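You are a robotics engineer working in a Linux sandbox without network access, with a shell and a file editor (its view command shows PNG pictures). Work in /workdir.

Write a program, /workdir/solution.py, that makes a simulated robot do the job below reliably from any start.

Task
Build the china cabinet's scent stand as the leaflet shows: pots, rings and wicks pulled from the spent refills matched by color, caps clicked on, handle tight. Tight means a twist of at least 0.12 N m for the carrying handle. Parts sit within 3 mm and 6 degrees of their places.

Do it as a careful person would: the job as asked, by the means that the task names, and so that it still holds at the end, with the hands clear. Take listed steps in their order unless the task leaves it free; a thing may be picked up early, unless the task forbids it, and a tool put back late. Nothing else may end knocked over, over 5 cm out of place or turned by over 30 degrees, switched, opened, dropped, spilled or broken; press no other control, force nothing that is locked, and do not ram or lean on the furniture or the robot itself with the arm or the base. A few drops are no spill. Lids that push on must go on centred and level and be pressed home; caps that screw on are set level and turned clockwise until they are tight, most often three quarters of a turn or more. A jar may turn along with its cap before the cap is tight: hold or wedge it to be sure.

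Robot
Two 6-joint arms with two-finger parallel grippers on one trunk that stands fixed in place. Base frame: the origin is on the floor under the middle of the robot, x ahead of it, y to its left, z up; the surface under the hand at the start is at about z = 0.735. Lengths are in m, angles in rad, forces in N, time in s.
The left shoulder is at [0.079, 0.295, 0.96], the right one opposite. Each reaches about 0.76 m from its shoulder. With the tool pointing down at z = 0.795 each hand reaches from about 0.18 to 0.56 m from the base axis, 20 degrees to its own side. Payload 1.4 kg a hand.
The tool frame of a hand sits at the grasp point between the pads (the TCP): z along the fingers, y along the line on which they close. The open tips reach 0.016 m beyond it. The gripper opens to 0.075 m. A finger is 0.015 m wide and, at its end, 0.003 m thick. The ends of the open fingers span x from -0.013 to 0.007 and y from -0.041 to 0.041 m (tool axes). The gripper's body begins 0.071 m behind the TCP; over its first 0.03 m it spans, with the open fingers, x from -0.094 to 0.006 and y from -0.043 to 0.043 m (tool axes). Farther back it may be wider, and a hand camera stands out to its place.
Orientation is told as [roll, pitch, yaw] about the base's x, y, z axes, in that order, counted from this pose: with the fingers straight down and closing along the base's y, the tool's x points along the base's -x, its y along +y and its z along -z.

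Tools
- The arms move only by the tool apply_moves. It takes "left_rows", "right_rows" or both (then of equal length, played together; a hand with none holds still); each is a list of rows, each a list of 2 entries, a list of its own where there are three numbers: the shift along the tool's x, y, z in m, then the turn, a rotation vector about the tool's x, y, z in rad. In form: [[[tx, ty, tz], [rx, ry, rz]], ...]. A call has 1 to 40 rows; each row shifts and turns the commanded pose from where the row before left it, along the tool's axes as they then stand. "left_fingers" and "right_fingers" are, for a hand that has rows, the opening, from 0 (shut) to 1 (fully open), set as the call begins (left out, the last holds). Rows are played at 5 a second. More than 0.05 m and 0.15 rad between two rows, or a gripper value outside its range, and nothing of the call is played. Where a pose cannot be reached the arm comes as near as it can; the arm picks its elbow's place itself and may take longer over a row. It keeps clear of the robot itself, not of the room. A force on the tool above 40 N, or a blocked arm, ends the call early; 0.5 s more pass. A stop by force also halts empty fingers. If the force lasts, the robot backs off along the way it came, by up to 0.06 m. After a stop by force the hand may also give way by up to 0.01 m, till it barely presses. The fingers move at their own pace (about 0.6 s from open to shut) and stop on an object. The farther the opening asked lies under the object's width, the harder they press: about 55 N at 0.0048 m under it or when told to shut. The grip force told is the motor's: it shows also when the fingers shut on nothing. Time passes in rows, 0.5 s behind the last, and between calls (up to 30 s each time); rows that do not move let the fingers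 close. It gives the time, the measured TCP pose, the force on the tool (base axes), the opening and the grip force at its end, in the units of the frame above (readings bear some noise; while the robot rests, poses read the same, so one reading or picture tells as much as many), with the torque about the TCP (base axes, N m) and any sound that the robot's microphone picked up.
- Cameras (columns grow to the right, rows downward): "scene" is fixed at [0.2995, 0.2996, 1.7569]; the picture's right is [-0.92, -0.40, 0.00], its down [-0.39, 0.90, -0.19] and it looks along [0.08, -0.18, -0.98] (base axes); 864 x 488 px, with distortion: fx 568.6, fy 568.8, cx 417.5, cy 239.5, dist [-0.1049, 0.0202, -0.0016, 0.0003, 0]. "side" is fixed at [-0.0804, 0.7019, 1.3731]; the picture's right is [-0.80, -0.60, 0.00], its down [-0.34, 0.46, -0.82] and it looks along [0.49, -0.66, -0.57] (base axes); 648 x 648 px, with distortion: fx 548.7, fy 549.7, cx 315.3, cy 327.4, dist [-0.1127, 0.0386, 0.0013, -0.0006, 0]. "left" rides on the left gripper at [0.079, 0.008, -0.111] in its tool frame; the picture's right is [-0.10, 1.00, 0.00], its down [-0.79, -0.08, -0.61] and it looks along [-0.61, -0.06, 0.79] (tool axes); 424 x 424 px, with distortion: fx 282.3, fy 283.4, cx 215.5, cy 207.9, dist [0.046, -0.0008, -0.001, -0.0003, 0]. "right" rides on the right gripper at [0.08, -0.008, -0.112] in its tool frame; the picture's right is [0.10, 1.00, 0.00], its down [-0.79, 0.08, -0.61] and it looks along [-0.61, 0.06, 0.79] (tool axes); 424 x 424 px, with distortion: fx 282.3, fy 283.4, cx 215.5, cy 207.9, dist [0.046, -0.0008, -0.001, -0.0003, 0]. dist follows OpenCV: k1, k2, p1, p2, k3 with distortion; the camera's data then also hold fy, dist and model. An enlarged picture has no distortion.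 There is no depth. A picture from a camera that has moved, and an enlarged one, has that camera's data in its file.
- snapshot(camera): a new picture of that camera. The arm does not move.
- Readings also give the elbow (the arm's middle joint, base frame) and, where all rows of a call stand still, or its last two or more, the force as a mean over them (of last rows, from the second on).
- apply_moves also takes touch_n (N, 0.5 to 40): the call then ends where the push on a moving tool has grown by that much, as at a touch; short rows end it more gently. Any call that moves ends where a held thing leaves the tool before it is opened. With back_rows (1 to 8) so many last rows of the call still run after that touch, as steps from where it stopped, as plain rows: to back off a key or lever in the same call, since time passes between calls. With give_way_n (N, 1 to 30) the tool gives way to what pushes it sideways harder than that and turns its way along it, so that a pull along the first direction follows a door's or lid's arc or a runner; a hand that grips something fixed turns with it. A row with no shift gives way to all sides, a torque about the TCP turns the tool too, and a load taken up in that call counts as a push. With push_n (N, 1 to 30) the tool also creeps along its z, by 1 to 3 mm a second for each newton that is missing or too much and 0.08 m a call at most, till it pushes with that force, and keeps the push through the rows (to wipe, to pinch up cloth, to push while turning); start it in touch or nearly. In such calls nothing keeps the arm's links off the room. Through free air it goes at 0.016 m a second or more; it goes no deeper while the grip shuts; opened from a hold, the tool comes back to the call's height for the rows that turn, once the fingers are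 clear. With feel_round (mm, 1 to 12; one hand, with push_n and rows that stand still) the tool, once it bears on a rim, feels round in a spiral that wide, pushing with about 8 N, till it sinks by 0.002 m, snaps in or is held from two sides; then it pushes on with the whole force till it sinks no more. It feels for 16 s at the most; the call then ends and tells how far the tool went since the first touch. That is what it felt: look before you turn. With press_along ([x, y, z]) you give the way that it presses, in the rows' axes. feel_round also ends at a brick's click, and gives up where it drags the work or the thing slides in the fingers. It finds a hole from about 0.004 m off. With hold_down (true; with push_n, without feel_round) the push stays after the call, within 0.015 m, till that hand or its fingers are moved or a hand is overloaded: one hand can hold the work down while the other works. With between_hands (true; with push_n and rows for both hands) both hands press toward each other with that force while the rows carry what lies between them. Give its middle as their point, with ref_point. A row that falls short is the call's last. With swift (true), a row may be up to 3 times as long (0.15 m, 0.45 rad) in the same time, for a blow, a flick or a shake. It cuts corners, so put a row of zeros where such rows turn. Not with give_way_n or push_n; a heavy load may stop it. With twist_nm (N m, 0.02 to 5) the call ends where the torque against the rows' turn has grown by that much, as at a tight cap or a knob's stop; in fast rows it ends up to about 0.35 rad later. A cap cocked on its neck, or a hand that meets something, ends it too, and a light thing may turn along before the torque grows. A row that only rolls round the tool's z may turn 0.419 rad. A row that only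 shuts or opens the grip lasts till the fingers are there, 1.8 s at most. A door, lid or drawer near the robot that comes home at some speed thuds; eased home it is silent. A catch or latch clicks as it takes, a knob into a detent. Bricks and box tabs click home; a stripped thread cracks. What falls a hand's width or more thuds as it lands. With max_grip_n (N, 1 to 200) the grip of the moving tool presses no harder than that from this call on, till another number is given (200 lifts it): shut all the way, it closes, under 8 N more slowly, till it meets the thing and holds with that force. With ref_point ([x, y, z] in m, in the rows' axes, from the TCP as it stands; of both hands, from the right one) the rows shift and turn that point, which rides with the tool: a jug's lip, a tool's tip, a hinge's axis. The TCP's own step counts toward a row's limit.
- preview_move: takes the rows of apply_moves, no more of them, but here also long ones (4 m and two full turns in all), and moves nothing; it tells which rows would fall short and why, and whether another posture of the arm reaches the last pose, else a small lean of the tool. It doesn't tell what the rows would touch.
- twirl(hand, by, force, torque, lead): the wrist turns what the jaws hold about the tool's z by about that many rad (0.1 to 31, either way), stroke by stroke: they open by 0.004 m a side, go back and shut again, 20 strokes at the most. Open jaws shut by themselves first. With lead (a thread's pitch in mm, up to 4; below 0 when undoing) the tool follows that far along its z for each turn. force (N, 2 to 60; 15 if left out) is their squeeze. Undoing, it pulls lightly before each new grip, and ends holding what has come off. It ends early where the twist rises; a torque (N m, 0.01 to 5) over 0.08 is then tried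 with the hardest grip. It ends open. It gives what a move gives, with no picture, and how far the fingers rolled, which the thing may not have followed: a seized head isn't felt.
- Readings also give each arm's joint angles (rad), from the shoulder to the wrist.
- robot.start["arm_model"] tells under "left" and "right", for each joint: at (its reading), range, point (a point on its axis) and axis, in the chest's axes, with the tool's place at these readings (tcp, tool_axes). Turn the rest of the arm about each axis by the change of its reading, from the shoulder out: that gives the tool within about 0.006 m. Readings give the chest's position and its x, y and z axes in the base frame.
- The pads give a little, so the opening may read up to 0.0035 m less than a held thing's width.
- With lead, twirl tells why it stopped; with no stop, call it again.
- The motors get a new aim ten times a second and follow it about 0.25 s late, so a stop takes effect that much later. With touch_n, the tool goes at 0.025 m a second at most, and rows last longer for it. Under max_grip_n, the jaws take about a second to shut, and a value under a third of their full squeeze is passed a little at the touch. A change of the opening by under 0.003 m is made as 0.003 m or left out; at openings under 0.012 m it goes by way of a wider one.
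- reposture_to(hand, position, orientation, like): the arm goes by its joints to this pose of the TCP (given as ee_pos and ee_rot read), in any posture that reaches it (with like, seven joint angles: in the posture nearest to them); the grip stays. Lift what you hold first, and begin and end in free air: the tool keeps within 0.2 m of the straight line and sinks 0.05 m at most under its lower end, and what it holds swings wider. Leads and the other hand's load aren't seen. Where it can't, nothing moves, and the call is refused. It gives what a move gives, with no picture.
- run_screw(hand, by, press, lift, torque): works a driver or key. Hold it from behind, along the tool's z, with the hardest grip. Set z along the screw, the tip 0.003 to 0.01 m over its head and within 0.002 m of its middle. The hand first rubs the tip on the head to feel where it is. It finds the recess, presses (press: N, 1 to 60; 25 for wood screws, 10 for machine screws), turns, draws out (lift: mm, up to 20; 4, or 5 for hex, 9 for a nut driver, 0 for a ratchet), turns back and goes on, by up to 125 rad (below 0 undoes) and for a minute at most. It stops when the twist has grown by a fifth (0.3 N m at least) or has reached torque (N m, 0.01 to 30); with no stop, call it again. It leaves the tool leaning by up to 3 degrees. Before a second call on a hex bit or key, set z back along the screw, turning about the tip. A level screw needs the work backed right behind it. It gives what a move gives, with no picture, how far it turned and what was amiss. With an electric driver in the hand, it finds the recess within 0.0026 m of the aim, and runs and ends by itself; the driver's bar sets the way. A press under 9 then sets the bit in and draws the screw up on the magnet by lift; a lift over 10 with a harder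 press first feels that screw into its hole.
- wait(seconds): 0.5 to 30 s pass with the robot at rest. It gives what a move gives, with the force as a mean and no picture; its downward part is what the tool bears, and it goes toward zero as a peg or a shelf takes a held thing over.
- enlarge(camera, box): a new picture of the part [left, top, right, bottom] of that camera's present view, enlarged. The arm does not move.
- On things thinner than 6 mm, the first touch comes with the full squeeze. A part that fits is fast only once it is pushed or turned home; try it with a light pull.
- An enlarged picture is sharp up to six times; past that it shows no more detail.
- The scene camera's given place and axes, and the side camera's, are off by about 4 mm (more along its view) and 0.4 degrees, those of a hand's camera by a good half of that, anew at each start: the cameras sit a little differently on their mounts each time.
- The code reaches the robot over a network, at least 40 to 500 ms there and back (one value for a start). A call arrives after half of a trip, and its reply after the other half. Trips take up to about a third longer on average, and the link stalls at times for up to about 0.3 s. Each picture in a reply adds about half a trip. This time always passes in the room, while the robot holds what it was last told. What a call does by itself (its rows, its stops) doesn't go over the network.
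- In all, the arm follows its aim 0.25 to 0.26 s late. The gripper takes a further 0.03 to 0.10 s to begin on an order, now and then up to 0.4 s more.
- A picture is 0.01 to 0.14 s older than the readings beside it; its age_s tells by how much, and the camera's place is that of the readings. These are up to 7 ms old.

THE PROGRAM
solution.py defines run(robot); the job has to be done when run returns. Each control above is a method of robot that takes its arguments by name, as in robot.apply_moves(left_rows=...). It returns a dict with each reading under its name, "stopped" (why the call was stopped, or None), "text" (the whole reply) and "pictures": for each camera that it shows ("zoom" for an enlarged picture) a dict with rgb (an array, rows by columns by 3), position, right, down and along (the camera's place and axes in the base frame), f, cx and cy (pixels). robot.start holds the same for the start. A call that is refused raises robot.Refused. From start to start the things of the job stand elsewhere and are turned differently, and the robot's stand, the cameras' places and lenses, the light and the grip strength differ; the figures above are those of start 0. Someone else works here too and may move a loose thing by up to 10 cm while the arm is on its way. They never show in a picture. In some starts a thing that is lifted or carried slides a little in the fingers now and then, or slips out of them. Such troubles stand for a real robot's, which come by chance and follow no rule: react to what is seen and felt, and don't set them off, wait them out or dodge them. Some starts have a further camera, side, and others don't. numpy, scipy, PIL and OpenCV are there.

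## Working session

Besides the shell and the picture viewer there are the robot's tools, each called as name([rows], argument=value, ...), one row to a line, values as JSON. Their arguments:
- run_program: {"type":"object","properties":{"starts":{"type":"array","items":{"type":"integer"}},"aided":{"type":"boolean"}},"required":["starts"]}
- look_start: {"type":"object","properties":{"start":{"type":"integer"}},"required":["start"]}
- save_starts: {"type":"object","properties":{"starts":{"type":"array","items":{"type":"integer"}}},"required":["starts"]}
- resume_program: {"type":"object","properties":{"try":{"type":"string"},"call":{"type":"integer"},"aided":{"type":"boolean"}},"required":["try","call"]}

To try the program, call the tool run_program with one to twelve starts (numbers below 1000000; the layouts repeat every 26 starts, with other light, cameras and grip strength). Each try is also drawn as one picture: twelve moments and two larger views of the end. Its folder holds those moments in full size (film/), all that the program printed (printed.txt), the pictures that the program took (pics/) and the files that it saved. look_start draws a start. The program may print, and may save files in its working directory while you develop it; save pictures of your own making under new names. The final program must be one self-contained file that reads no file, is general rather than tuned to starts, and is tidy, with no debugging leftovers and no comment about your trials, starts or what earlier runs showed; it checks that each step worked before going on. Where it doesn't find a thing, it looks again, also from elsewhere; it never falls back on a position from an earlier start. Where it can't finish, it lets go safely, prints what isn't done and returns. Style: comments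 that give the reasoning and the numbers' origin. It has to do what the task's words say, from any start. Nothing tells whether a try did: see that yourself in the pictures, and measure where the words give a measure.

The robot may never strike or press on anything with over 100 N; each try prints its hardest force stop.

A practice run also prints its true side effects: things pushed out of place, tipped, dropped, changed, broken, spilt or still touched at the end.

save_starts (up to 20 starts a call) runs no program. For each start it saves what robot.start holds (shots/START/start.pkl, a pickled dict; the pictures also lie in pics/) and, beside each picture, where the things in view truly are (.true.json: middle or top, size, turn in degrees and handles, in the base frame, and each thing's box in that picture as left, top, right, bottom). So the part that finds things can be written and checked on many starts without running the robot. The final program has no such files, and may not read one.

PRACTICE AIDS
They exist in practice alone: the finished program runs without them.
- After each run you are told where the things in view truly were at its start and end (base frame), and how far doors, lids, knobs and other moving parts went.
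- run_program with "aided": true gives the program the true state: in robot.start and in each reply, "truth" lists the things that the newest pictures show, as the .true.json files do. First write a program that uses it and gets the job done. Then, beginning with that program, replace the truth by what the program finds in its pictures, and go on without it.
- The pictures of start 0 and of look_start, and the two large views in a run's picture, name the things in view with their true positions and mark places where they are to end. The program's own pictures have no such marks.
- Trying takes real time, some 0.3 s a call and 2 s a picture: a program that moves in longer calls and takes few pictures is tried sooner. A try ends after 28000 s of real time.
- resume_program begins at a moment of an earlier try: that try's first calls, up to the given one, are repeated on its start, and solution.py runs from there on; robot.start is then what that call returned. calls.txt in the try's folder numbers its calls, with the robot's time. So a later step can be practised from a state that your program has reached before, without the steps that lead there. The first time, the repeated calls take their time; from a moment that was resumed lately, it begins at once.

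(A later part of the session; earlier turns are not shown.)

resume_program(try="038_start228", call=712, aided=true)

```text
start 228: the program ran to its end; ended at 1657 s after 153 calls; force stops 0; side effects: none; picture: runs/043_start228/film.png
truly, at the start (base frame, m): yellow scent pot middle [0.348, -0.092, 0.773], turned -108.0 degrees; yellow wick middle [0.415, 0.282, 0.788], turned -99.0 degrees; purple scent pot middle [0.4, 0.192, 0.773], turned -90.0 degrees; purple wick middle [0.415, -0.188, 0.788], turned -93.0 degrees; red scent pot middle [0.468, -0.113, 0.773], turned -87.0 degrees; red wick middle [0.49, 0.377, 0.788], turned -87.0 degrees; green scent pot middle [0.478, 0.239, 0.773], turned 2.0 degrees; green wick middle [0.49, -0.283, 0.788], turned -81.0 degrees; pierced cap middle [0.589, 0.202, 0.759], turned -32.0 degrees; pierced cap middle [0.638, -0.043, 0.759], turned -139.0 degrees; pierced cap middle [0.608, 0.28, 0.759], turned 153.0 degrees; pierced cap middle [0.641, -0.175, 0.759], turned -152.0 degrees; carrying handle middle [0.615, 0.047, 0.808], turned 0.0 degrees; lilac refill bottle middle [0.415, -0.188, 0.773], turned -93.0 degrees; lemon refill bottle middle [0.415, 0.282, 0.773], turned -99.0 degrees; pine refill bottle middle [0.49, -0.283, 0.773], turned -81.0 degrees
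truly, at the end (base frame, m): yellow scent pot middle [0.523, 0.089, 0.789], turned -84.0 degrees; yellow wick middle [0.524, 0.089, 0.807], turned -117.0 degrees; purple scent pot middle [0.524, 0.004, 0.789], turned -113.0 degrees; purple wick middle [0.524, 0.004, 0.807], turned -61.0 degrees; red scent pot middle [0.438, 0.09, 0.789], turned -63.0 degrees; red wick middle [0.437, 0.09, 0.807], turned -130.0 degrees; green scent pot middle [0.438, 0.003, 0.789], turned -23.0 degrees; pierced cap middle [0.523, 0.089, 0.832], turned 137.0 degrees; pierced cap middle [0.438, 0.003, 0.832], turned -36.0 degrees; pierced cap middle [0.524, 0.004, 0.832], turned 31.0 degrees; pierced cap middle [0.438, 0.09, 0.832], turned -162.0 degrees; carrying handle middle [0.48, 0.047, 0.827], turned -177.0 degrees; lemon refill bottle middle [0.417, 0.283, 0.773], turned -101.0 degrees; cherry refill bottle middle [0.495, 0.378, 0.773], turned -91.0 degrees; lilac refill bottle middle [0.418, -0.188, 0.773], turned -96.0 degrees; pine refill bottle middle [0.494, -0.283, 0.773], turned -79.0 degrees
 SCEN from ('038_start228', 712) 1311.7 1311.7
[  34 t 1370 r   58 c  11] SCEN dropping handle at 1.0
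[  37 t 1377 r   64 c  11] Setback: the handle has slipped from the left hand.
[ 153 t 1654 r  525 c  40] The scent stand is built.
```

```bash
cd /workdir; for r in 040 041 042 043; do echo == $r; sed -n '/slipped/,$p' runs/${r}_start228/notes.txt | grep -E 'plan|close|clasp|lowered|rake' | cut -c1-6,27-185 | sed -E 's/moved \[[^]]*\] \[[^]]*\]//' ; done
```

```text
== 040
[  29  plan handle left cost 0.2 at [0.599 0.063 0.808] rest None
[  32    close left handle  score 0.80 share 0.71/181  est-true [-3.3  4.3 -0.1] tilt 0.3/0 yaw -129/0.0
[  38  clasp left handle lean 33 w 0.0272
[  42    close left handle held score 0.85 share 0.68/146  est-true [-4.6  2.1  1.1] tilt 2.4/1 yaw -3/53.0
[  49  lowered handle height 9.6 miss [ 6.  -1.7]
[  51    close left handle held score 0.86 share 0.62/144  est-true [-3.9  0.2  2.1] tilt 1.6/2 yaw -82/53.0
[  62  lowered handle height 1.3 miss [-2.2  0.3]
== 041
[  29  plan handle left cost 0.0 at [0.5361 0.1378 0.808 ] rest None
[  32    close left handle  score 0.75 share 0.59/188  est-true [-2.9  4.5 -0.1] tilt 0.4/0 yaw -88/7.0
[  35  clasp left handle lean 20 w 0.0272
[  39    close left handle held score 0.77 share 0.66/162  est-true [-1.4  2.7 -0.3] tilt 1.0/1 yaw -58/-12.0
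[  51  lowered handle height 0.1 miss [-1.2 -0.1]
== 042
[  47  plan handle left cost 0.4 at [0.4368 0.196  0.7573] rest [0.4661 0.1991 0.7644]
[  50    close left handle  score 0.81 share 0.51/166  est-true [-4.3  8.8 -0.2] tilt 88.3/88 yaw 94/4.0
[  51    close left handle  score 0.76 share 0.50/181  est-true [-2.7 -0.8  0.3] tilt 81.2/88 yaw 92/4.0
[  57  clasp left handle lean 8 w 0.0272
[  69  plan handle left cost 1.8 at [0.5299 0.1813 0.7573] rest [0.4668 0.2044 0.8637]
[  72    close left handle  score 0.71 share 0.53/118  est-true [3.4 4.  0. ] tilt 89.9/88 yaw 165/74.0
[  73    close left handle  score 0.74 share 0.55/62  est-true [ 0.1  6.2 -5.8] tilt 81.2/88 yaw 167/74.0
[  76  clasp left handle lean 50 w 0.0271
[  79    close left handle held score 0.82 share 0.61/38  est-true [-6.6  7.2 -9.7] tilt 3.7/1 yaw -66/171.0
[  89  plan handle left cost 0.0 at [0.4734 0.1901 0.808 ] rest None
[  92    close left handle  score 0.67 share 0.56/188  est-true [-3.8  4.9 -0.3] tilt 0.5/0 yaw -91/173.0
[  95  clasp left handle lean 20 w 0.0278
[  99    close left handle held score 0.82 share 0.67/167  est-true [-2.3  2.5 -0.3] tilt 0.8/1 yaw -66/-145.0
[ 111  lowered handle height -0.1 miss [-1.7  0.2]
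== 043
[  46  plan handle left cost 0.4 at [0.3852 0.0638 0.7573] rest [0.4645 0.1996 0.7639]
[  49    close left handle  score 0.77 share 0.49/187  est-true [ 0.1  0.1 -4.9] tilt 91.2/97 yaw 169/88.0
[  50    close left handle  score 0.77 share 0.48/176  est-true [-7.5  0.3 -7.8] tilt 81.2/97 yaw 168/88.0
[  53  clasp left handle lean 25 w 0.0275
[  65  plan handle left cost 1.8 at [0.5251 0.1831 0.7573] rest [0.4668 0.2044 0.8637]
[  68    close left handle  score 0.71 share 0.51/136  est-true [ 3.3  8.  -0.5] tilt 89.4/88 yaw 173/74.0
[  69    close left handle  score 0.73 share 0.59/66  est-true [-0.2  2.  -4.5] tilt 83.0/88 yaw 166/74.0
[  72  clasp left handle lean 43 w 0.0271
[  75    close left handle held score 0.76 share 0.60/42  est-true [-4.4 -2.6 -8.3] tilt 1.2/6 yaw 17/141.0
[  85  plan handle left cost 0.0 at [0.469  0.2105 0.808 ] rest None
[  88    close left handle  score 0.66 share 0.53/188  est-true [-4.2  6.5 -0.3] tilt 0.5/0 yaw -111/141.0
[  91  clasp left handle lean 20 w 0.0278
[  95    close left handle held score 0.88 share 0.70/164  est-true [-1.5  2.4  0.4] tilt 0.8/1 yaw -3/-177.0
[ 107  lowered handle height -0.0 miss [-1.  -0.3]
```

```bash
cd /workdir && ls && ls dev src && cat dev/tidy.py && cat dev/b.sh && wc -l src/*
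```

```text
__pycache__
dev
pics
runs
shots
solution.py
src
src_v1
src_v2
src_v3
src_v4
src_v5
src_v6
src_v6b
start0
tmp
dev:
aid.py
b.sh
base.py
cal.pkl
cl.py
e1.py
e10.py
e11.py
e12.py
e2.py
e3.py
e30.py
e31.py
e32.py
e33.py
e34.py
e35.py
e36.py
e4.py
e5.py
e6.py
e7.py
e8.py
e9.py
ed.py
final_a.py
fix.pkl
full.py
g1.py
g2.py
g3.py
kin.py
lay.py
lg.py
mkres.py
mock.py
mont.py
ov.py
overs.pkl
p1.py
p10.py
p2.py
p3.py
p4.py
p40.py
p5.py
p6.py
p7.py
p8.py
p9.py
parts.pkl
q1.py
q10.py
q11.py
q12.py
q13.py
q14.py
q15.py
q16.py
q2.py
q20.py
q3.py
q30.py
q31.py
q32.py
q33.py
q34.py
q35.py
q36.py
q37.py
q38.py
q4.py
q40.py
q41.py
q42.py
q43.py
q44.py
q45.py
q46.py
q47.py
q5.py
q6.py
q7.py
q8.py
q9.py
rc.py
show.py
sv.py
tidy.py
tops.py
v2.py
vis.py
way104.pkl
xb.py

src:
a_base.py
b_models.py
c_room.py
d_arm.py
e_sight.py
f_plan.py
g_job.py
header.txt
import glob,re,ast,sys
s=open('/workdir/src/header.txt').read()+''.join(open(f).read() for f in sorted(glob.glob('/workdir/src/[a-g]_*.py')))
s=re.sub(r"\n *finally:\n *note\('press'.*","",s)
s=re.sub(r"\n *note\(.*","",s)
s=re.sub(r"\n *before = snap\(.*","",s)
assert not re.search(r"\b(note|snap)\(",s)
s=re.sub(r"\n+(# -{20,} [a-z])",r"\n\n\n\1",s).rstrip()+"\n"
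open('/workdir/solution.py','w').write(s)
# names that are defined but never used
t=ast.parse(s);defs={};uses={}
for n in ast.walk(t):
    if isinstance(n,(ast.FunctionDef,ast.ClassDef)): defs[n.name]=n.lineno
    elif isinstance(n,ast.alias): defs[n.asname or n.name]=0
    elif isinstance(n,ast.Name): (defs if isinstance(n.ctx,ast.Store) else uses)[n.id]=n.lineno
    elif isinstance(n,ast.Attribute): (defs if isinstance(n.ctx,ast.Store) else uses)[n.attr]=n.lineno
print('unused:',{k:v for k,v in defs.items() if k not in uses and not k.startswith('_')})
for f in ast.walk(t):
    if isinstance(f,ast.FunctionDef):
        st={n.id for n in ast.walk(f) if isinstance(n,ast.Name) and isinstance(n.ctx,ast.Store)}|{a.arg for a in f.args.args}
        ld={n.id for n in ast.walk(f) if isinstance(n,ast.Name) and isinstance(n.ctx,ast.Load)}
        if st-ld-{'_'}: print('local unused',f.name,st-ld-{'_'})
        kw=[a.arg for a in f.args.args[len(f.args.args)-len(f.args.defaults):]]
L=s.split('\n');print(len(L),'lines; over 120:',sum(len(l)>120 for l in L),'max',max(map(len,L)))
#!/bin/bash
# experiment build: library + helpers + given experiment files
cd /workdir; cat src/[a-g]_*.py dev/xb.py $(for f in "$@"; do echo dev/$f; done) > solution.py; python3 -m py_compile solution.py
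   430 src/a_base.py
   235 src/b_models.py
   209 src/c_room.py
   243 src/d_arm.py
   315 src/e_sight.py
   235 src/f_plan.py
   651 src/g_job.py
    14 src/header.txt
  2332 total
```

```bash
cd /workdir && cp -r src src_v7 && python3 dev/tidy.py && cp solution.py dev/final_b.py && sed -n 1,460p solution.py
```

```text
unused: {'run': 2299}
local unused stand_marks {'eye'}
local unused mat_edges {'eye'}
local unused leaflet_edges {'eye'}
local unused finger_edges {'eye'}
2318 lines; over 120: 0 max 120
"""Builds the china cabinet's scent stand in the leaflet's order: pots, wicks, caps, handle.

Seeing: the scene camera surveys the table, and models of the parts are matched to its picture.
Before every grasp and every insertion the hand's own camera looks again, at the part and at the
stand, because the motors' readings are some millimetres and degrees off.

Planning: each part is planned backward from its seat, with a model of the arms and the room.
A part that lies on its side is first stood up, or laid where a hand can stand it up.

Checking: a pot or a wick is looked at where it was left, a cap has to be heard to snap on, and the
handle has to stop the wrist twice. After any setback the hands withdraw, the table is surveyed
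anew, and the work goes on from what is seen.
"""

import copy
from collections import namedtuple
from contextlib import suppress
from functools import cache, partial
from itertools import product, takewhile

import cv2
import numpy as np
from scipy.optimize import linear_sum_assignment
from scipy.spatial import ConvexHull
from scipy.spatial.distance import cdist
from scipy.spatial.transform import Rotation


# ------------------------------------------------------------------ geometry

EYE = np.eye(3)
UP = EYE[2]
ZERO = np.zeros(3)
MM = 0.001
DEG = np.pi / 180
FINGERS_DOWN = np.diag([-1.0, 1.0, -1.0])


def turn(vector):
    """The rotation matrix of a rotation vector."""
    return cv2.Rodrigues(np.asarray(vector, float))[0]


def turn_of(matrix):
    return Rotation.from_matrix(matrix).as_rotvec()


def norm(v):
    return np.linalg.norm(v, axis=-1)


def unit(v):
    v = np.asarray(v, float)
    return v / (norm(v)[..., None] + 1e-12)


def cross(a, b):
    a, b = np.asarray(a, float), np.asarray(b, float)
    return a.take((1, 2, 0), -1) * b.take((2, 0, 1), -1) - a.take((2, 0, 1), -1) * b.take((1, 2, 0), -1)


def flat(v):
    return np.array([v[0], v[1], 0.0])


def heading(angle):
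    return np.array([np.cos(angle), np.sin(angle), 0.0])


def angle_between(a, b):
    return np.arctan2(norm(cross(a, b)), np.dot(a, b))


def swing(a, b):
    """The shortest rotation that takes direction a to direction b."""
    axis = cross(a, b)
    if norm(axis) < 1e-9:
        axis = cross(a, EYE[np.argmin(np.abs(a))])
    return turn(unit(axis) * angle_between(a, b))


class Pose:
    """A rigid placement: `a @ b` chains two, `pose(points)` maps points, `pose + v` shifts it."""

    def __init__(self, p=ZERO, R=EYE):
        self.p, self.R = np.array(p, float), np.array(R, float)

    def __matmul__(self, other):
        return Pose(self.p + self.R @ other.p, self.R @ other.R)

    def __call__(self, points):
        return self.p + np.asarray(points, float) @ self.R.T

    def __add__(self, shift):
        return Pose(self.p + shift, self.R)

    @property
    def z(self):
        return self.R[:, 2]

    def back(self, distance):
        return Pose(self.p - distance * self.z, self.R)

    def spun(self, angle):
        return Pose(self.p, self.R @ turn(UP * angle))

    def inv(self):
        return Pose(-self.p @ self.R, self.R.T)

    def moved(self, twist, pivot):
        """Turned about the pivot by twist[3:], then shifted by twist[:3]."""
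        Q = turn(twist[3:])
        return Pose(pivot + Q @ (self.p - pivot) + twist[:3], Q @ self.R)

    def since(self, other):
        """The twist about its own origin that takes `other` here."""
        return np.r_[self.p - other.p, turn_of(self.R @ other.R.T)]


def hand_down(yaw, lean=0.0):
    """Tool axes, fingers down; the camera is behind as seen along `yaw`, and a
    positive lean points the fingers forward (camera low, housing high)."""
    return turn(UP * yaw) @ turn([0, -lean, 0]) @ FINGERS_DOWN


# ---------------------------------------------------------------- kinematics
# Link lengths are read off robot.start["arm_model"]. Joint order here: heading,
# shoulder, elbow, wrist pitch, wrist swing, roll; signs are the same for both arms.

SHOULDER_OUT, UPPER_ARM, FOREARM = 0.020, 0.264, float(np.hypot(0.245, 0.060))
FOREARM_BEND = float(np.arctan2(0.060, 0.245))
WRIST, HAND, HAND_OFFSET = 0.074, 0.1664, 0.0439
# The joints' ranges, less a reserve; the elbow stays bent, as a straight arm is singular.
LEAST_BEND = 0.14
Q_LOW = np.array([-2.4, -1.2, 0.42, -1.47, -1.45, -2.0])
Q_HIGH = np.array([2.4, 2.0, 2.85, 1.47, 1.45, 2.0])
JOINT_SWEEP = np.array([0.5, 0.55, 0.4, 0.26, 0.18, 0.14])  # m that the hand may move per rad


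def forward(base, q):
    """Tool pose, and a point and the axis of each joint."""
    out, side = heading(q[0]), heading(q[0] + np.pi / 2)

    def along(angle):
        return out * np.sin(angle) + UP * np.cos(angle)

    pitch = q[1] + q[2] + q[3]
    shoulder = base + SHOULDER_OUT * out
    elbow = shoulder + UPPER_ARM * along(q[1])
    wrist = elbow + FOREARM * along(q[1] + q[2] - FOREARM_BEND)
    hub = wrist + WRIST * along(pitch)
    x0 = along(pitch + np.pi / 2)
    z = np.cos(q[4]) * along(pitch) - np.sin(q[4]) * side
    x = np.cos(q[5]) * x0 + np.sin(q[5]) * cross(z, x0)
    tool = Pose(hub + HAND * z + HAND_OFFSET * x, np.stack([x, cross(z, x), z], 1))
    return tool, np.array([base, shoulder, elbow, wrist, hub, hub]), np.array([UP, side, side, side, x0, z])


def inverse(base, tool):
    """Joint angles for a tool pose, whatever their ranges; an all but straight arm if it is too far."""
    x, z = tool.R[:, 0], tool.z
    hub = tool.p - HAND * z - HAND_OFFSET * x - base
    head = np.arctan2(hub[1], hub[0])
    out, side = heading(head), heading(head + np.pi / 2)
    pitch = np.arctan2(z @ out, z[2]) % (2 * np.pi)
    r, h = hub @ out - SHOULDER_OUT - WRIST * np.sin(pitch), hub[2] - WRIST * np.cos(pitch)
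    cosine = (r * r + h * h - UPPER_ARM ** 2 - FOREARM ** 2) / (2 * UPPER_ARM * FOREARM)
    cosine = min(max(cosine, -1), np.cos(LEAST_BEND))
    bend = np.arccos(cosine)
    shoulder = np.arctan2(r, h) - np.arctan2(FOREARM * np.sin(bend), UPPER_ARM + FOREARM * cosine)
    x0 = out * np.cos(pitch) - UP * np.sin(pitch)
    return np.array([head, shoulder, bend + FOREARM_BEND, pitch - shoulder - bend - FOREARM_BEND,
                     -np.arcsin(np.clip(z @ side, -1, 1)), np.arctan2(x @ cross(z, x0), x @ x0)])


def jacobian(base, q):
    tool, points, axes = forward(base, q)
    return np.vstack([cross(axes, tool.p - points).T, axes.T])


def awkwardness(q):
    """A posture's cost: near the joints' ends, or with the wrist twisted."""
    slack = np.minimum(q - Q_LOW, Q_HIGH - q)
    return 10 * (np.maximum(0.35 - slack, 0) ** 2).sum() + 0.12 * q[4] ** 2 + 0.08 * q[5] ** 2


# ------------------------------------------------------------------ pictures


class View:
    """A picture with its camera."""

    def __init__(self, picture, pose=None):
        self.rgb = picture["rgb"]
        self.height, self.width = self.rgb.shape[:2]
        self.smooth = cv2.GaussianBlur(self.rgb.astype(np.float32), (0, 0), 0.7)
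        u, _, vt = np.linalg.svd(np.stack([picture[k] for k in ("right", "down", "along")], 1))
        self.pose = pose or Pose(picture["position"], u @ vt)
        self.f = np.array([picture["f"], picture.get("fy", picture["f"])])
        self.centre = np.array([picture["cx"], picture["cy"]])
        self.dist = np.array(picture.get("dist", np.zeros(5)), float)

    def placed(self, pose):
        other = copy.copy(self)
        other.pose = pose
        return other

    def depth(self, points):
        return (np.asarray(points) - self.pose.p) @ self.pose.z

    def pixel(self, points):
        local = (np.asarray(points) - self.pose.p) @ self.pose.R
        xy = local[..., :2] / np.maximum(local[..., 2:], 0.005)
        r2 = np.minimum((xy * xy).sum(-1, keepdims=True), 1.5)
        k1, k2, p1, p2 = self.dist[:4]
        skew = np.array([p2, p1])
        return self.centre + self.f * (xy * (1 + k1 * r2 + k2 * r2 * r2 + 2 * (xy @ skew)[..., None]) + r2 * skew)

    def inside(self, points, border=3):
        uv = self.pixel(points)
        limit = np.array([self.width, self.height]) - 1 - border
        return ((uv > border) & (uv < limit)).all(-1) & (self.depth(points) > 0.02)

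    def ray(self, uv):
        K = np.array([[self.f[0], 0, self.centre[0]], [0, self.f[1], self.centre[1]], [0, 0, 1]])
        xy = cv2.undistortPoints(np.asarray(uv, float).reshape(1, 1, 2), K, self.dist)[0, 0]
        return unit(self.pose.R @ np.r_[xy, 1])

    def on_plane(self, uv, z):
        d = self.ray(uv)
        return self.pose.p + d * (z - self.pose.p[2]) / d[2]

    def sample(self, uv, image=None):
        uv = uv.astype(np.float32)
        return cv2.remap(self.smooth if image is None else image, uv[..., 0], uv[..., 1],
                         cv2.INTER_LINEAR, borderMode=cv2.BORDER_REPLICATE)

    def outline(self, points):
        return cv2.convexHull(self.pixel(points).astype(np.float32))

    def box_round(self, points, least=72):
        """A square box for enlarge that holds the points, within the picture. 72 pixels are enlarged sixfold."""
        uv = self.pixel(np.reshape(points, (-1, 3)))
        size = int(np.clip(np.ptp(uv, axis=0).max() + 2, least, min(self.width, self.height)))
        corner = np.clip((uv.min(0) + uv.max(0) - size) / 2, 0, [self.width - size, self.height - size]).astype(int)
        return [int(v) for v in (*corner, *(corner + size))]


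def within(outlines, uv):
    """Whether a pixel is in one of the outlines, or less than 4 pixels from it."""
    return any(cv2.pointPolygonTest(outline, (float(uv[0]), float(uv[1])), True) > -4 for outline in outlines)


# --------------------------------------------------------------- edge fitting
# A model's edges are rows of 12: point, tangent, a direction across the edge, and
# the change of colour expected in that direction (zeros: any change).

BRIGHTER = np.ones(3) / 3
ANY = ZERO
# The four hues as the logarithm of red, green and blue over their mean, measured on the rings.
CHROMAS = {"red": (0.50, -0.21, -0.29), "yellow": (0.35, 0.20, -0.55), "green": (-0.16, 0.28, -0.12),
           "purple": (0.04, -0.24, 0.20)}
HUES = {name: unit(chroma) for name, chroma in CHROMAS.items()}


def edge_rows(points, tangents, across, change):
    return np.hstack([np.broadcast_to(a, np.shape(points)) for a in (points, tangents, across, change)])


def posed_edges(edges, pose):
    return np.hstack([pose(edges[:, :3]), edges[:, 3:6] @ pose.R.T, edges[:, 6:9] @ pose.R.T, edges[:, 9:]])


def spokes(n):
    a = np.linspace(0, 2 * np.pi, n, endpoint=False)
    return np.stack([np.cos(a), np.sin(a), 0 * a], 1)


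def edge_normals(view, edges):
    points = edges[:, :3]
    uv = view.pixel(points)
    normal = unit(view.pixel(points + 1e-4 * edges[:, 3:6]) - uv)[:, ::-1] * [1, -1]
    outward = ((view.pixel(points + 1e-4 * edges[:, 6:9]) - uv) * normal).sum(1)
    return uv, normal * np.where(outward < 0, -1, 1)[:, None]


def seek_edges(view, edges, reach):
    """How far along its normal each edge lies in the picture, and whether it was found."""
    uv, normal = edge_normals(view, edges)
    steps = np.arange(-reach - 1, reach + 1.01, 0.5)
    line = uv[:, None] + normal[:, None] * steps[None, :, None]
    along = (normal[:, ::-1] * [-1, 1])[:, None]
    profile = (view.sample(line - along) + view.sample(line) + view.sample(line + along)) / 3
    slope, steps, change = profile[:, 2:] - profile[:, :-2], steps[1:-1], edges[:, None, 9:]
    # Edges of any polarity are capped, so that a glint does not outbid a nearer, faint outline.
    strength = np.where(change.any(2), (slope * change).sum(2), norm(slope) / np.sqrt(3))
    peak = np.zeros(strength.shape, bool)
    peak[:, 1:-1] = (strength[:, 1:-1] >= strength[:, :-2]) & (strength[:, 1:-1] >= strength[:, 2:])
    merit = np.where(change.any(2), strength, np.sqrt(np.abs(strength))) * peak * np.exp(-0.5 * (steps / reach) ** 2)
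    k, i = np.clip(merit.argmax(1), 1, len(steps) - 2), np.arange(len(uv))
    a, b, c = strength[i, k - 1], strength[i, k], strength[i, k + 1]
    offset = steps[k] + 0.25 * np.clip((a - c) / np.minimum(a - 2 * b + c, -1e-6), -2, 2)
    return uv, normal, offset, peak[i, k] & (b > 2.0)  # 2 grey levels a pixel is above the grain


class Fit:
    """Fits a rigid model to a view.

    model(eye) gives the edges that face an eye (in the model's frame); shown(view, points)
    tells which points nothing else hides. `spread` is the prior's covariance for a twist
    about `pivot`; `reaches` are the search ranges in pixels. Without `ranging`, the model's
    apparent size is not taken to tell its distance. `share` tells how many of the model's
    edges lie within a pixel of an edge in the picture.
    """

    def __init__(self, view, model, pose, spread, reaches, pivot=None, shown=None, start=None, ranging=True):
        pivot = pose.p if pivot is None else pivot
        prior = np.linalg.inv(spread)
        twist = np.zeros(6) if start is None else np.array(start, float)
        for reach in reaches:
            J, miss, self.count = self.linearise(view, model, pose.moved(twist, pivot), pivot + twist[:3], reach, shown)
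            if not ranging:
                ahead = unit(pivot - view.pose.p)
                J[:, :3] -= np.outer(J[:, :3] @ ahead, ahead)
            step = np.zeros(6)
            for scale in (reach, reach / 2, reach / 4, reach / 4):  # edges that disagree count less and less
                weight = 1 / (1 + ((miss - J @ step) / max(scale, 0.6)) ** 2) ** 2
                information = (J.T * weight) @ J
                step = np.linalg.solve(information + prior, (J.T * weight) @ miss - prior @ twist)
            twist = np.r_[twist[:3] + step[:3], turn_of(turn(step[3:]) @ turn(twist[3:]))]
            self.hits = int((np.abs(miss - J @ step) < 0.9).sum())
        self.twist, self.pose = twist, pose.moved(twist, pivot)
        self.covariance = np.linalg.inv(information + prior)
        self.share = self.hits / max(self.count, 12)

    @staticmethod
    def linearise(view, model, pose, pivot, reach, shown):
        edges = posed_edges(model(pose.inv()(view.pose.p)), pose)
        edges = edges[view.inside(edges[:, :3])]
        if shown and len(edges):
            edges = edges[shown(view, edges[:, :3])]
        if not len(edges):
            return np.zeros((0, 6)), np.zeros(0), 0
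        uv, normal, offset, found = seek_edges(view, edges, reach)
        points = edges[:, :3]
        G = np.stack([((view.pixel(points + 1e-5 * e) - uv) * normal).sum(1) * 1e5 for e in EYE], 1)
        return np.hstack([G, cross(points - pivot, G)])[found], offset[found], len(edges)


def spreads(shift, rotation, axes=EYE):
    """The covariance of a twist with these deviations along and about the axes."""
    both = np.kron(np.eye(2), axes)
    return both * np.r_[np.broadcast_to(shift, 3), np.broadcast_to(rotation, 3)] ** 2 @ both.T


# ------------------------------------------------------------- coarse matching
# Before edges can be fitted, a model is slid over maps of clues. Each of its marks reads one map.

WAYS = 8  # the first maps hold edges, by their direction
WHITE, GLASS, BUSY, DARK, TINTED = range(WAYS, WAYS + 5)
TINT = {name: TINTED + 1 + i for i, name in enumerate(HUES)}


def ramp(x, low, high):
    return np.clip((x - low) / (high - low), 0, 1)


def blur(image, sigma):
    return cv2.GaussianBlur(image, (0, 0), sigma)


def lattice(*axes):
    return np.stack(np.meshgrid(*axes, indexing="ij"), -1).reshape(-1, len(axes))


def span(half, step):
    return np.arange(-round(half / step), round(half / step) + 1) * step


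class Clues:
    """Maps of a view, each from 0 to 1. Colours count against `grey`, the mat's, which takes
    out the light and the camera's cast. Marks may be `slack` pixels off."""

    def __init__(self, view, grey, slack):
        log = np.log((view.smooth + 6) / (grey + 6)).astype(np.float32)
        gx, gy = (cv2.Sobel(log, -1, *order, scale=1 / 8) for order in ((1, 0), (0, 1)))
        xx, xy, yy = (gx * gx).mean(2), (gx * gy).mean(2), (gy * gy).mean(2)
        disc = cv2.getStructuringElement(cv2.MORPH_ELLIPSE, (2 * slack + 1,) * 2)
        maps = []
        for angle in np.arange(WAYS, dtype=np.float32) * 2 * np.pi / WAYS:
            aligned = ((xx - yy) * np.cos(angle) + 2 * xy * np.sin(angle)) / (xx + yy + 1e-9)
            # The mat's own grain has slopes of about 0.015 a pixel.
            edge = ramp(aligned, 0.5, 0.9) * (xx + yy) / (xx + yy + 0.035 ** 2)
            maps.append(blur(cv2.dilate(edge, disc), 0.4 + slack / 2))
        light = log.mean(2)
        chroma = log - light[..., None]
        strength = norm(chroma) + 1e-6
        along = {name: chroma @ hue.astype(np.float32) for name, hue in HUES.items()}
        # A tint needs half its ring's strength, and its hue to within 13 degrees. The refills' glass is a dull olive.
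        tints = [ramp(along[name] / norm(CHROMAS[name]), 0.25, 0.55) * ramp(along[name] / strength, 0.94, 0.975)
                 for name in HUES]
        olive = ramp(along["yellow"], 0.04, 0.1) * ramp(along["yellow"] / strength, 0.9, 0.95) * ramp(light, 0.25, 0.1)
        # Busy is where the picture changes in every direction, as it does not at a plain border.
        xx, xy, yy = (blur(m, 2.5 * slack) for m in (xx, xy, yy))
        busy = np.sqrt(np.maximum((xx + yy) / 2 - np.hypot((xx - yy) / 2, xy), 0))
        tinted = np.max(tints, 0)
        ground = cv2.medianBlur(np.clip(128 + 100 * light, 0, 255).astype(np.uint8), 91) / np.float32(100) - 1.28
        maps += [ramp(light, 0.1, 0.35) * ramp(strength, 0.2, 0.12), np.maximum(olive, tinted),
                 ramp(busy, 0.015, 0.045), ramp(ground - light, 0.03, 0.18), tinted, *tints]
        self.view, self.maps, self.chroma = view, np.array(maps, np.float32), chroma

    def read(self, points, layers, shifts):
        """What each mark reads at each shift; 0 outside the picture."""
        uv = self.view.pixel(points + shifts[:, None]).round().astype(int)
        within = np.clip(uv, 0, [self.view.width - 1, self.view.height - 1])
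        return self.maps[layers, within[..., 1], within[..., 0]] * (uv == within).all(-1)

    def rate(self, marks, pose, shifts, shown=None):
        """How well a model matches at each shift, from 0 to 1. marks(eye) gives groups of
        (weight, map, points) or (weight, None, edges); a weight below 0 asks for absence."""
        total, weights = np.zeros(len(shifts)), 1e-6
        for weight, layers, rows in marks(pose.inv()(self.view.pose.p)):
            if layers is None:
                rows = posed_edges(rows, pose)
                normal = edge_normals(self.view, rows)[1]
                points, layers = rows[:, :3], (np.arctan2(normal[:, 1], normal[:, 0]) * WAYS / np.pi).round() % WAYS
            else:
                points = pose(rows)
            seen = self.view.inside(points + shifts.mean(0))
            if shown and len(points):
                seen &= shown(self.view, points)
            if seen.any():
                weight *= min(seen.sum() / 8, 1)  # a glimpse counts for less
                layers = np.broadcast_to(layers, seen.shape)[seen].astype(int)
                mean = self.read(points[seen], layers, shifts).mean(1)
                total += abs(weight) * np.log(0.2 + (mean if weight > 0 else 1 - mean))
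                weights += abs(weight)
        # A geometric mean, so that one group that is quite missing tells against the match.
        return (np.exp(total / weights) - 0.2) * (weights > 1e-3)

    def search(self, marks, poses, shifts):
        """The best match among all these poses at all these shifts, as (score, pose)."""
        scores = np.array([self.rate(marks, pose, shifts) for pose in poses])
        i, k = np.unravel_index(scores.argmax(), scores.shape)
        return scores[i, k], poses[i] + shifts[k]


# --------------------------------------------------------------------- models
# Sizes were measured from enlarged pictures of the parts. Heights are in the base frame.

TABLE_Z, MAT_Z, PLATE_Z = 0.735, 0.743, 0.759
PLATE_HALF, RING_OUT, RING_TOP = 0.0745, 0.043, 0.0072
MAT_HALF = np.array([0.16, 0.40])
TABLE_EDGE = -0.20  # the near one, from the middle of the mat
# The leaflet: origin mid-way along its lower edge, leaning back along x.
LEAFLET_HALF, LEAFLET_RISE = 0.2125, np.array([0.140, 0, 0.268])
LEAFLET_SKIN = np.array([share * LEAFLET_RISE + [0, y, 0] for share in np.linspace(0, 1, 31) ** 1.3
                         for y in np.linspace(-LEAFLET_HALF, LEAFLET_HALF, 43)])
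RING_CORNERS = {"red": (-1, 1), "yellow": (1, 1), "green": (-1, -1), "purple": (1, -1)}
```

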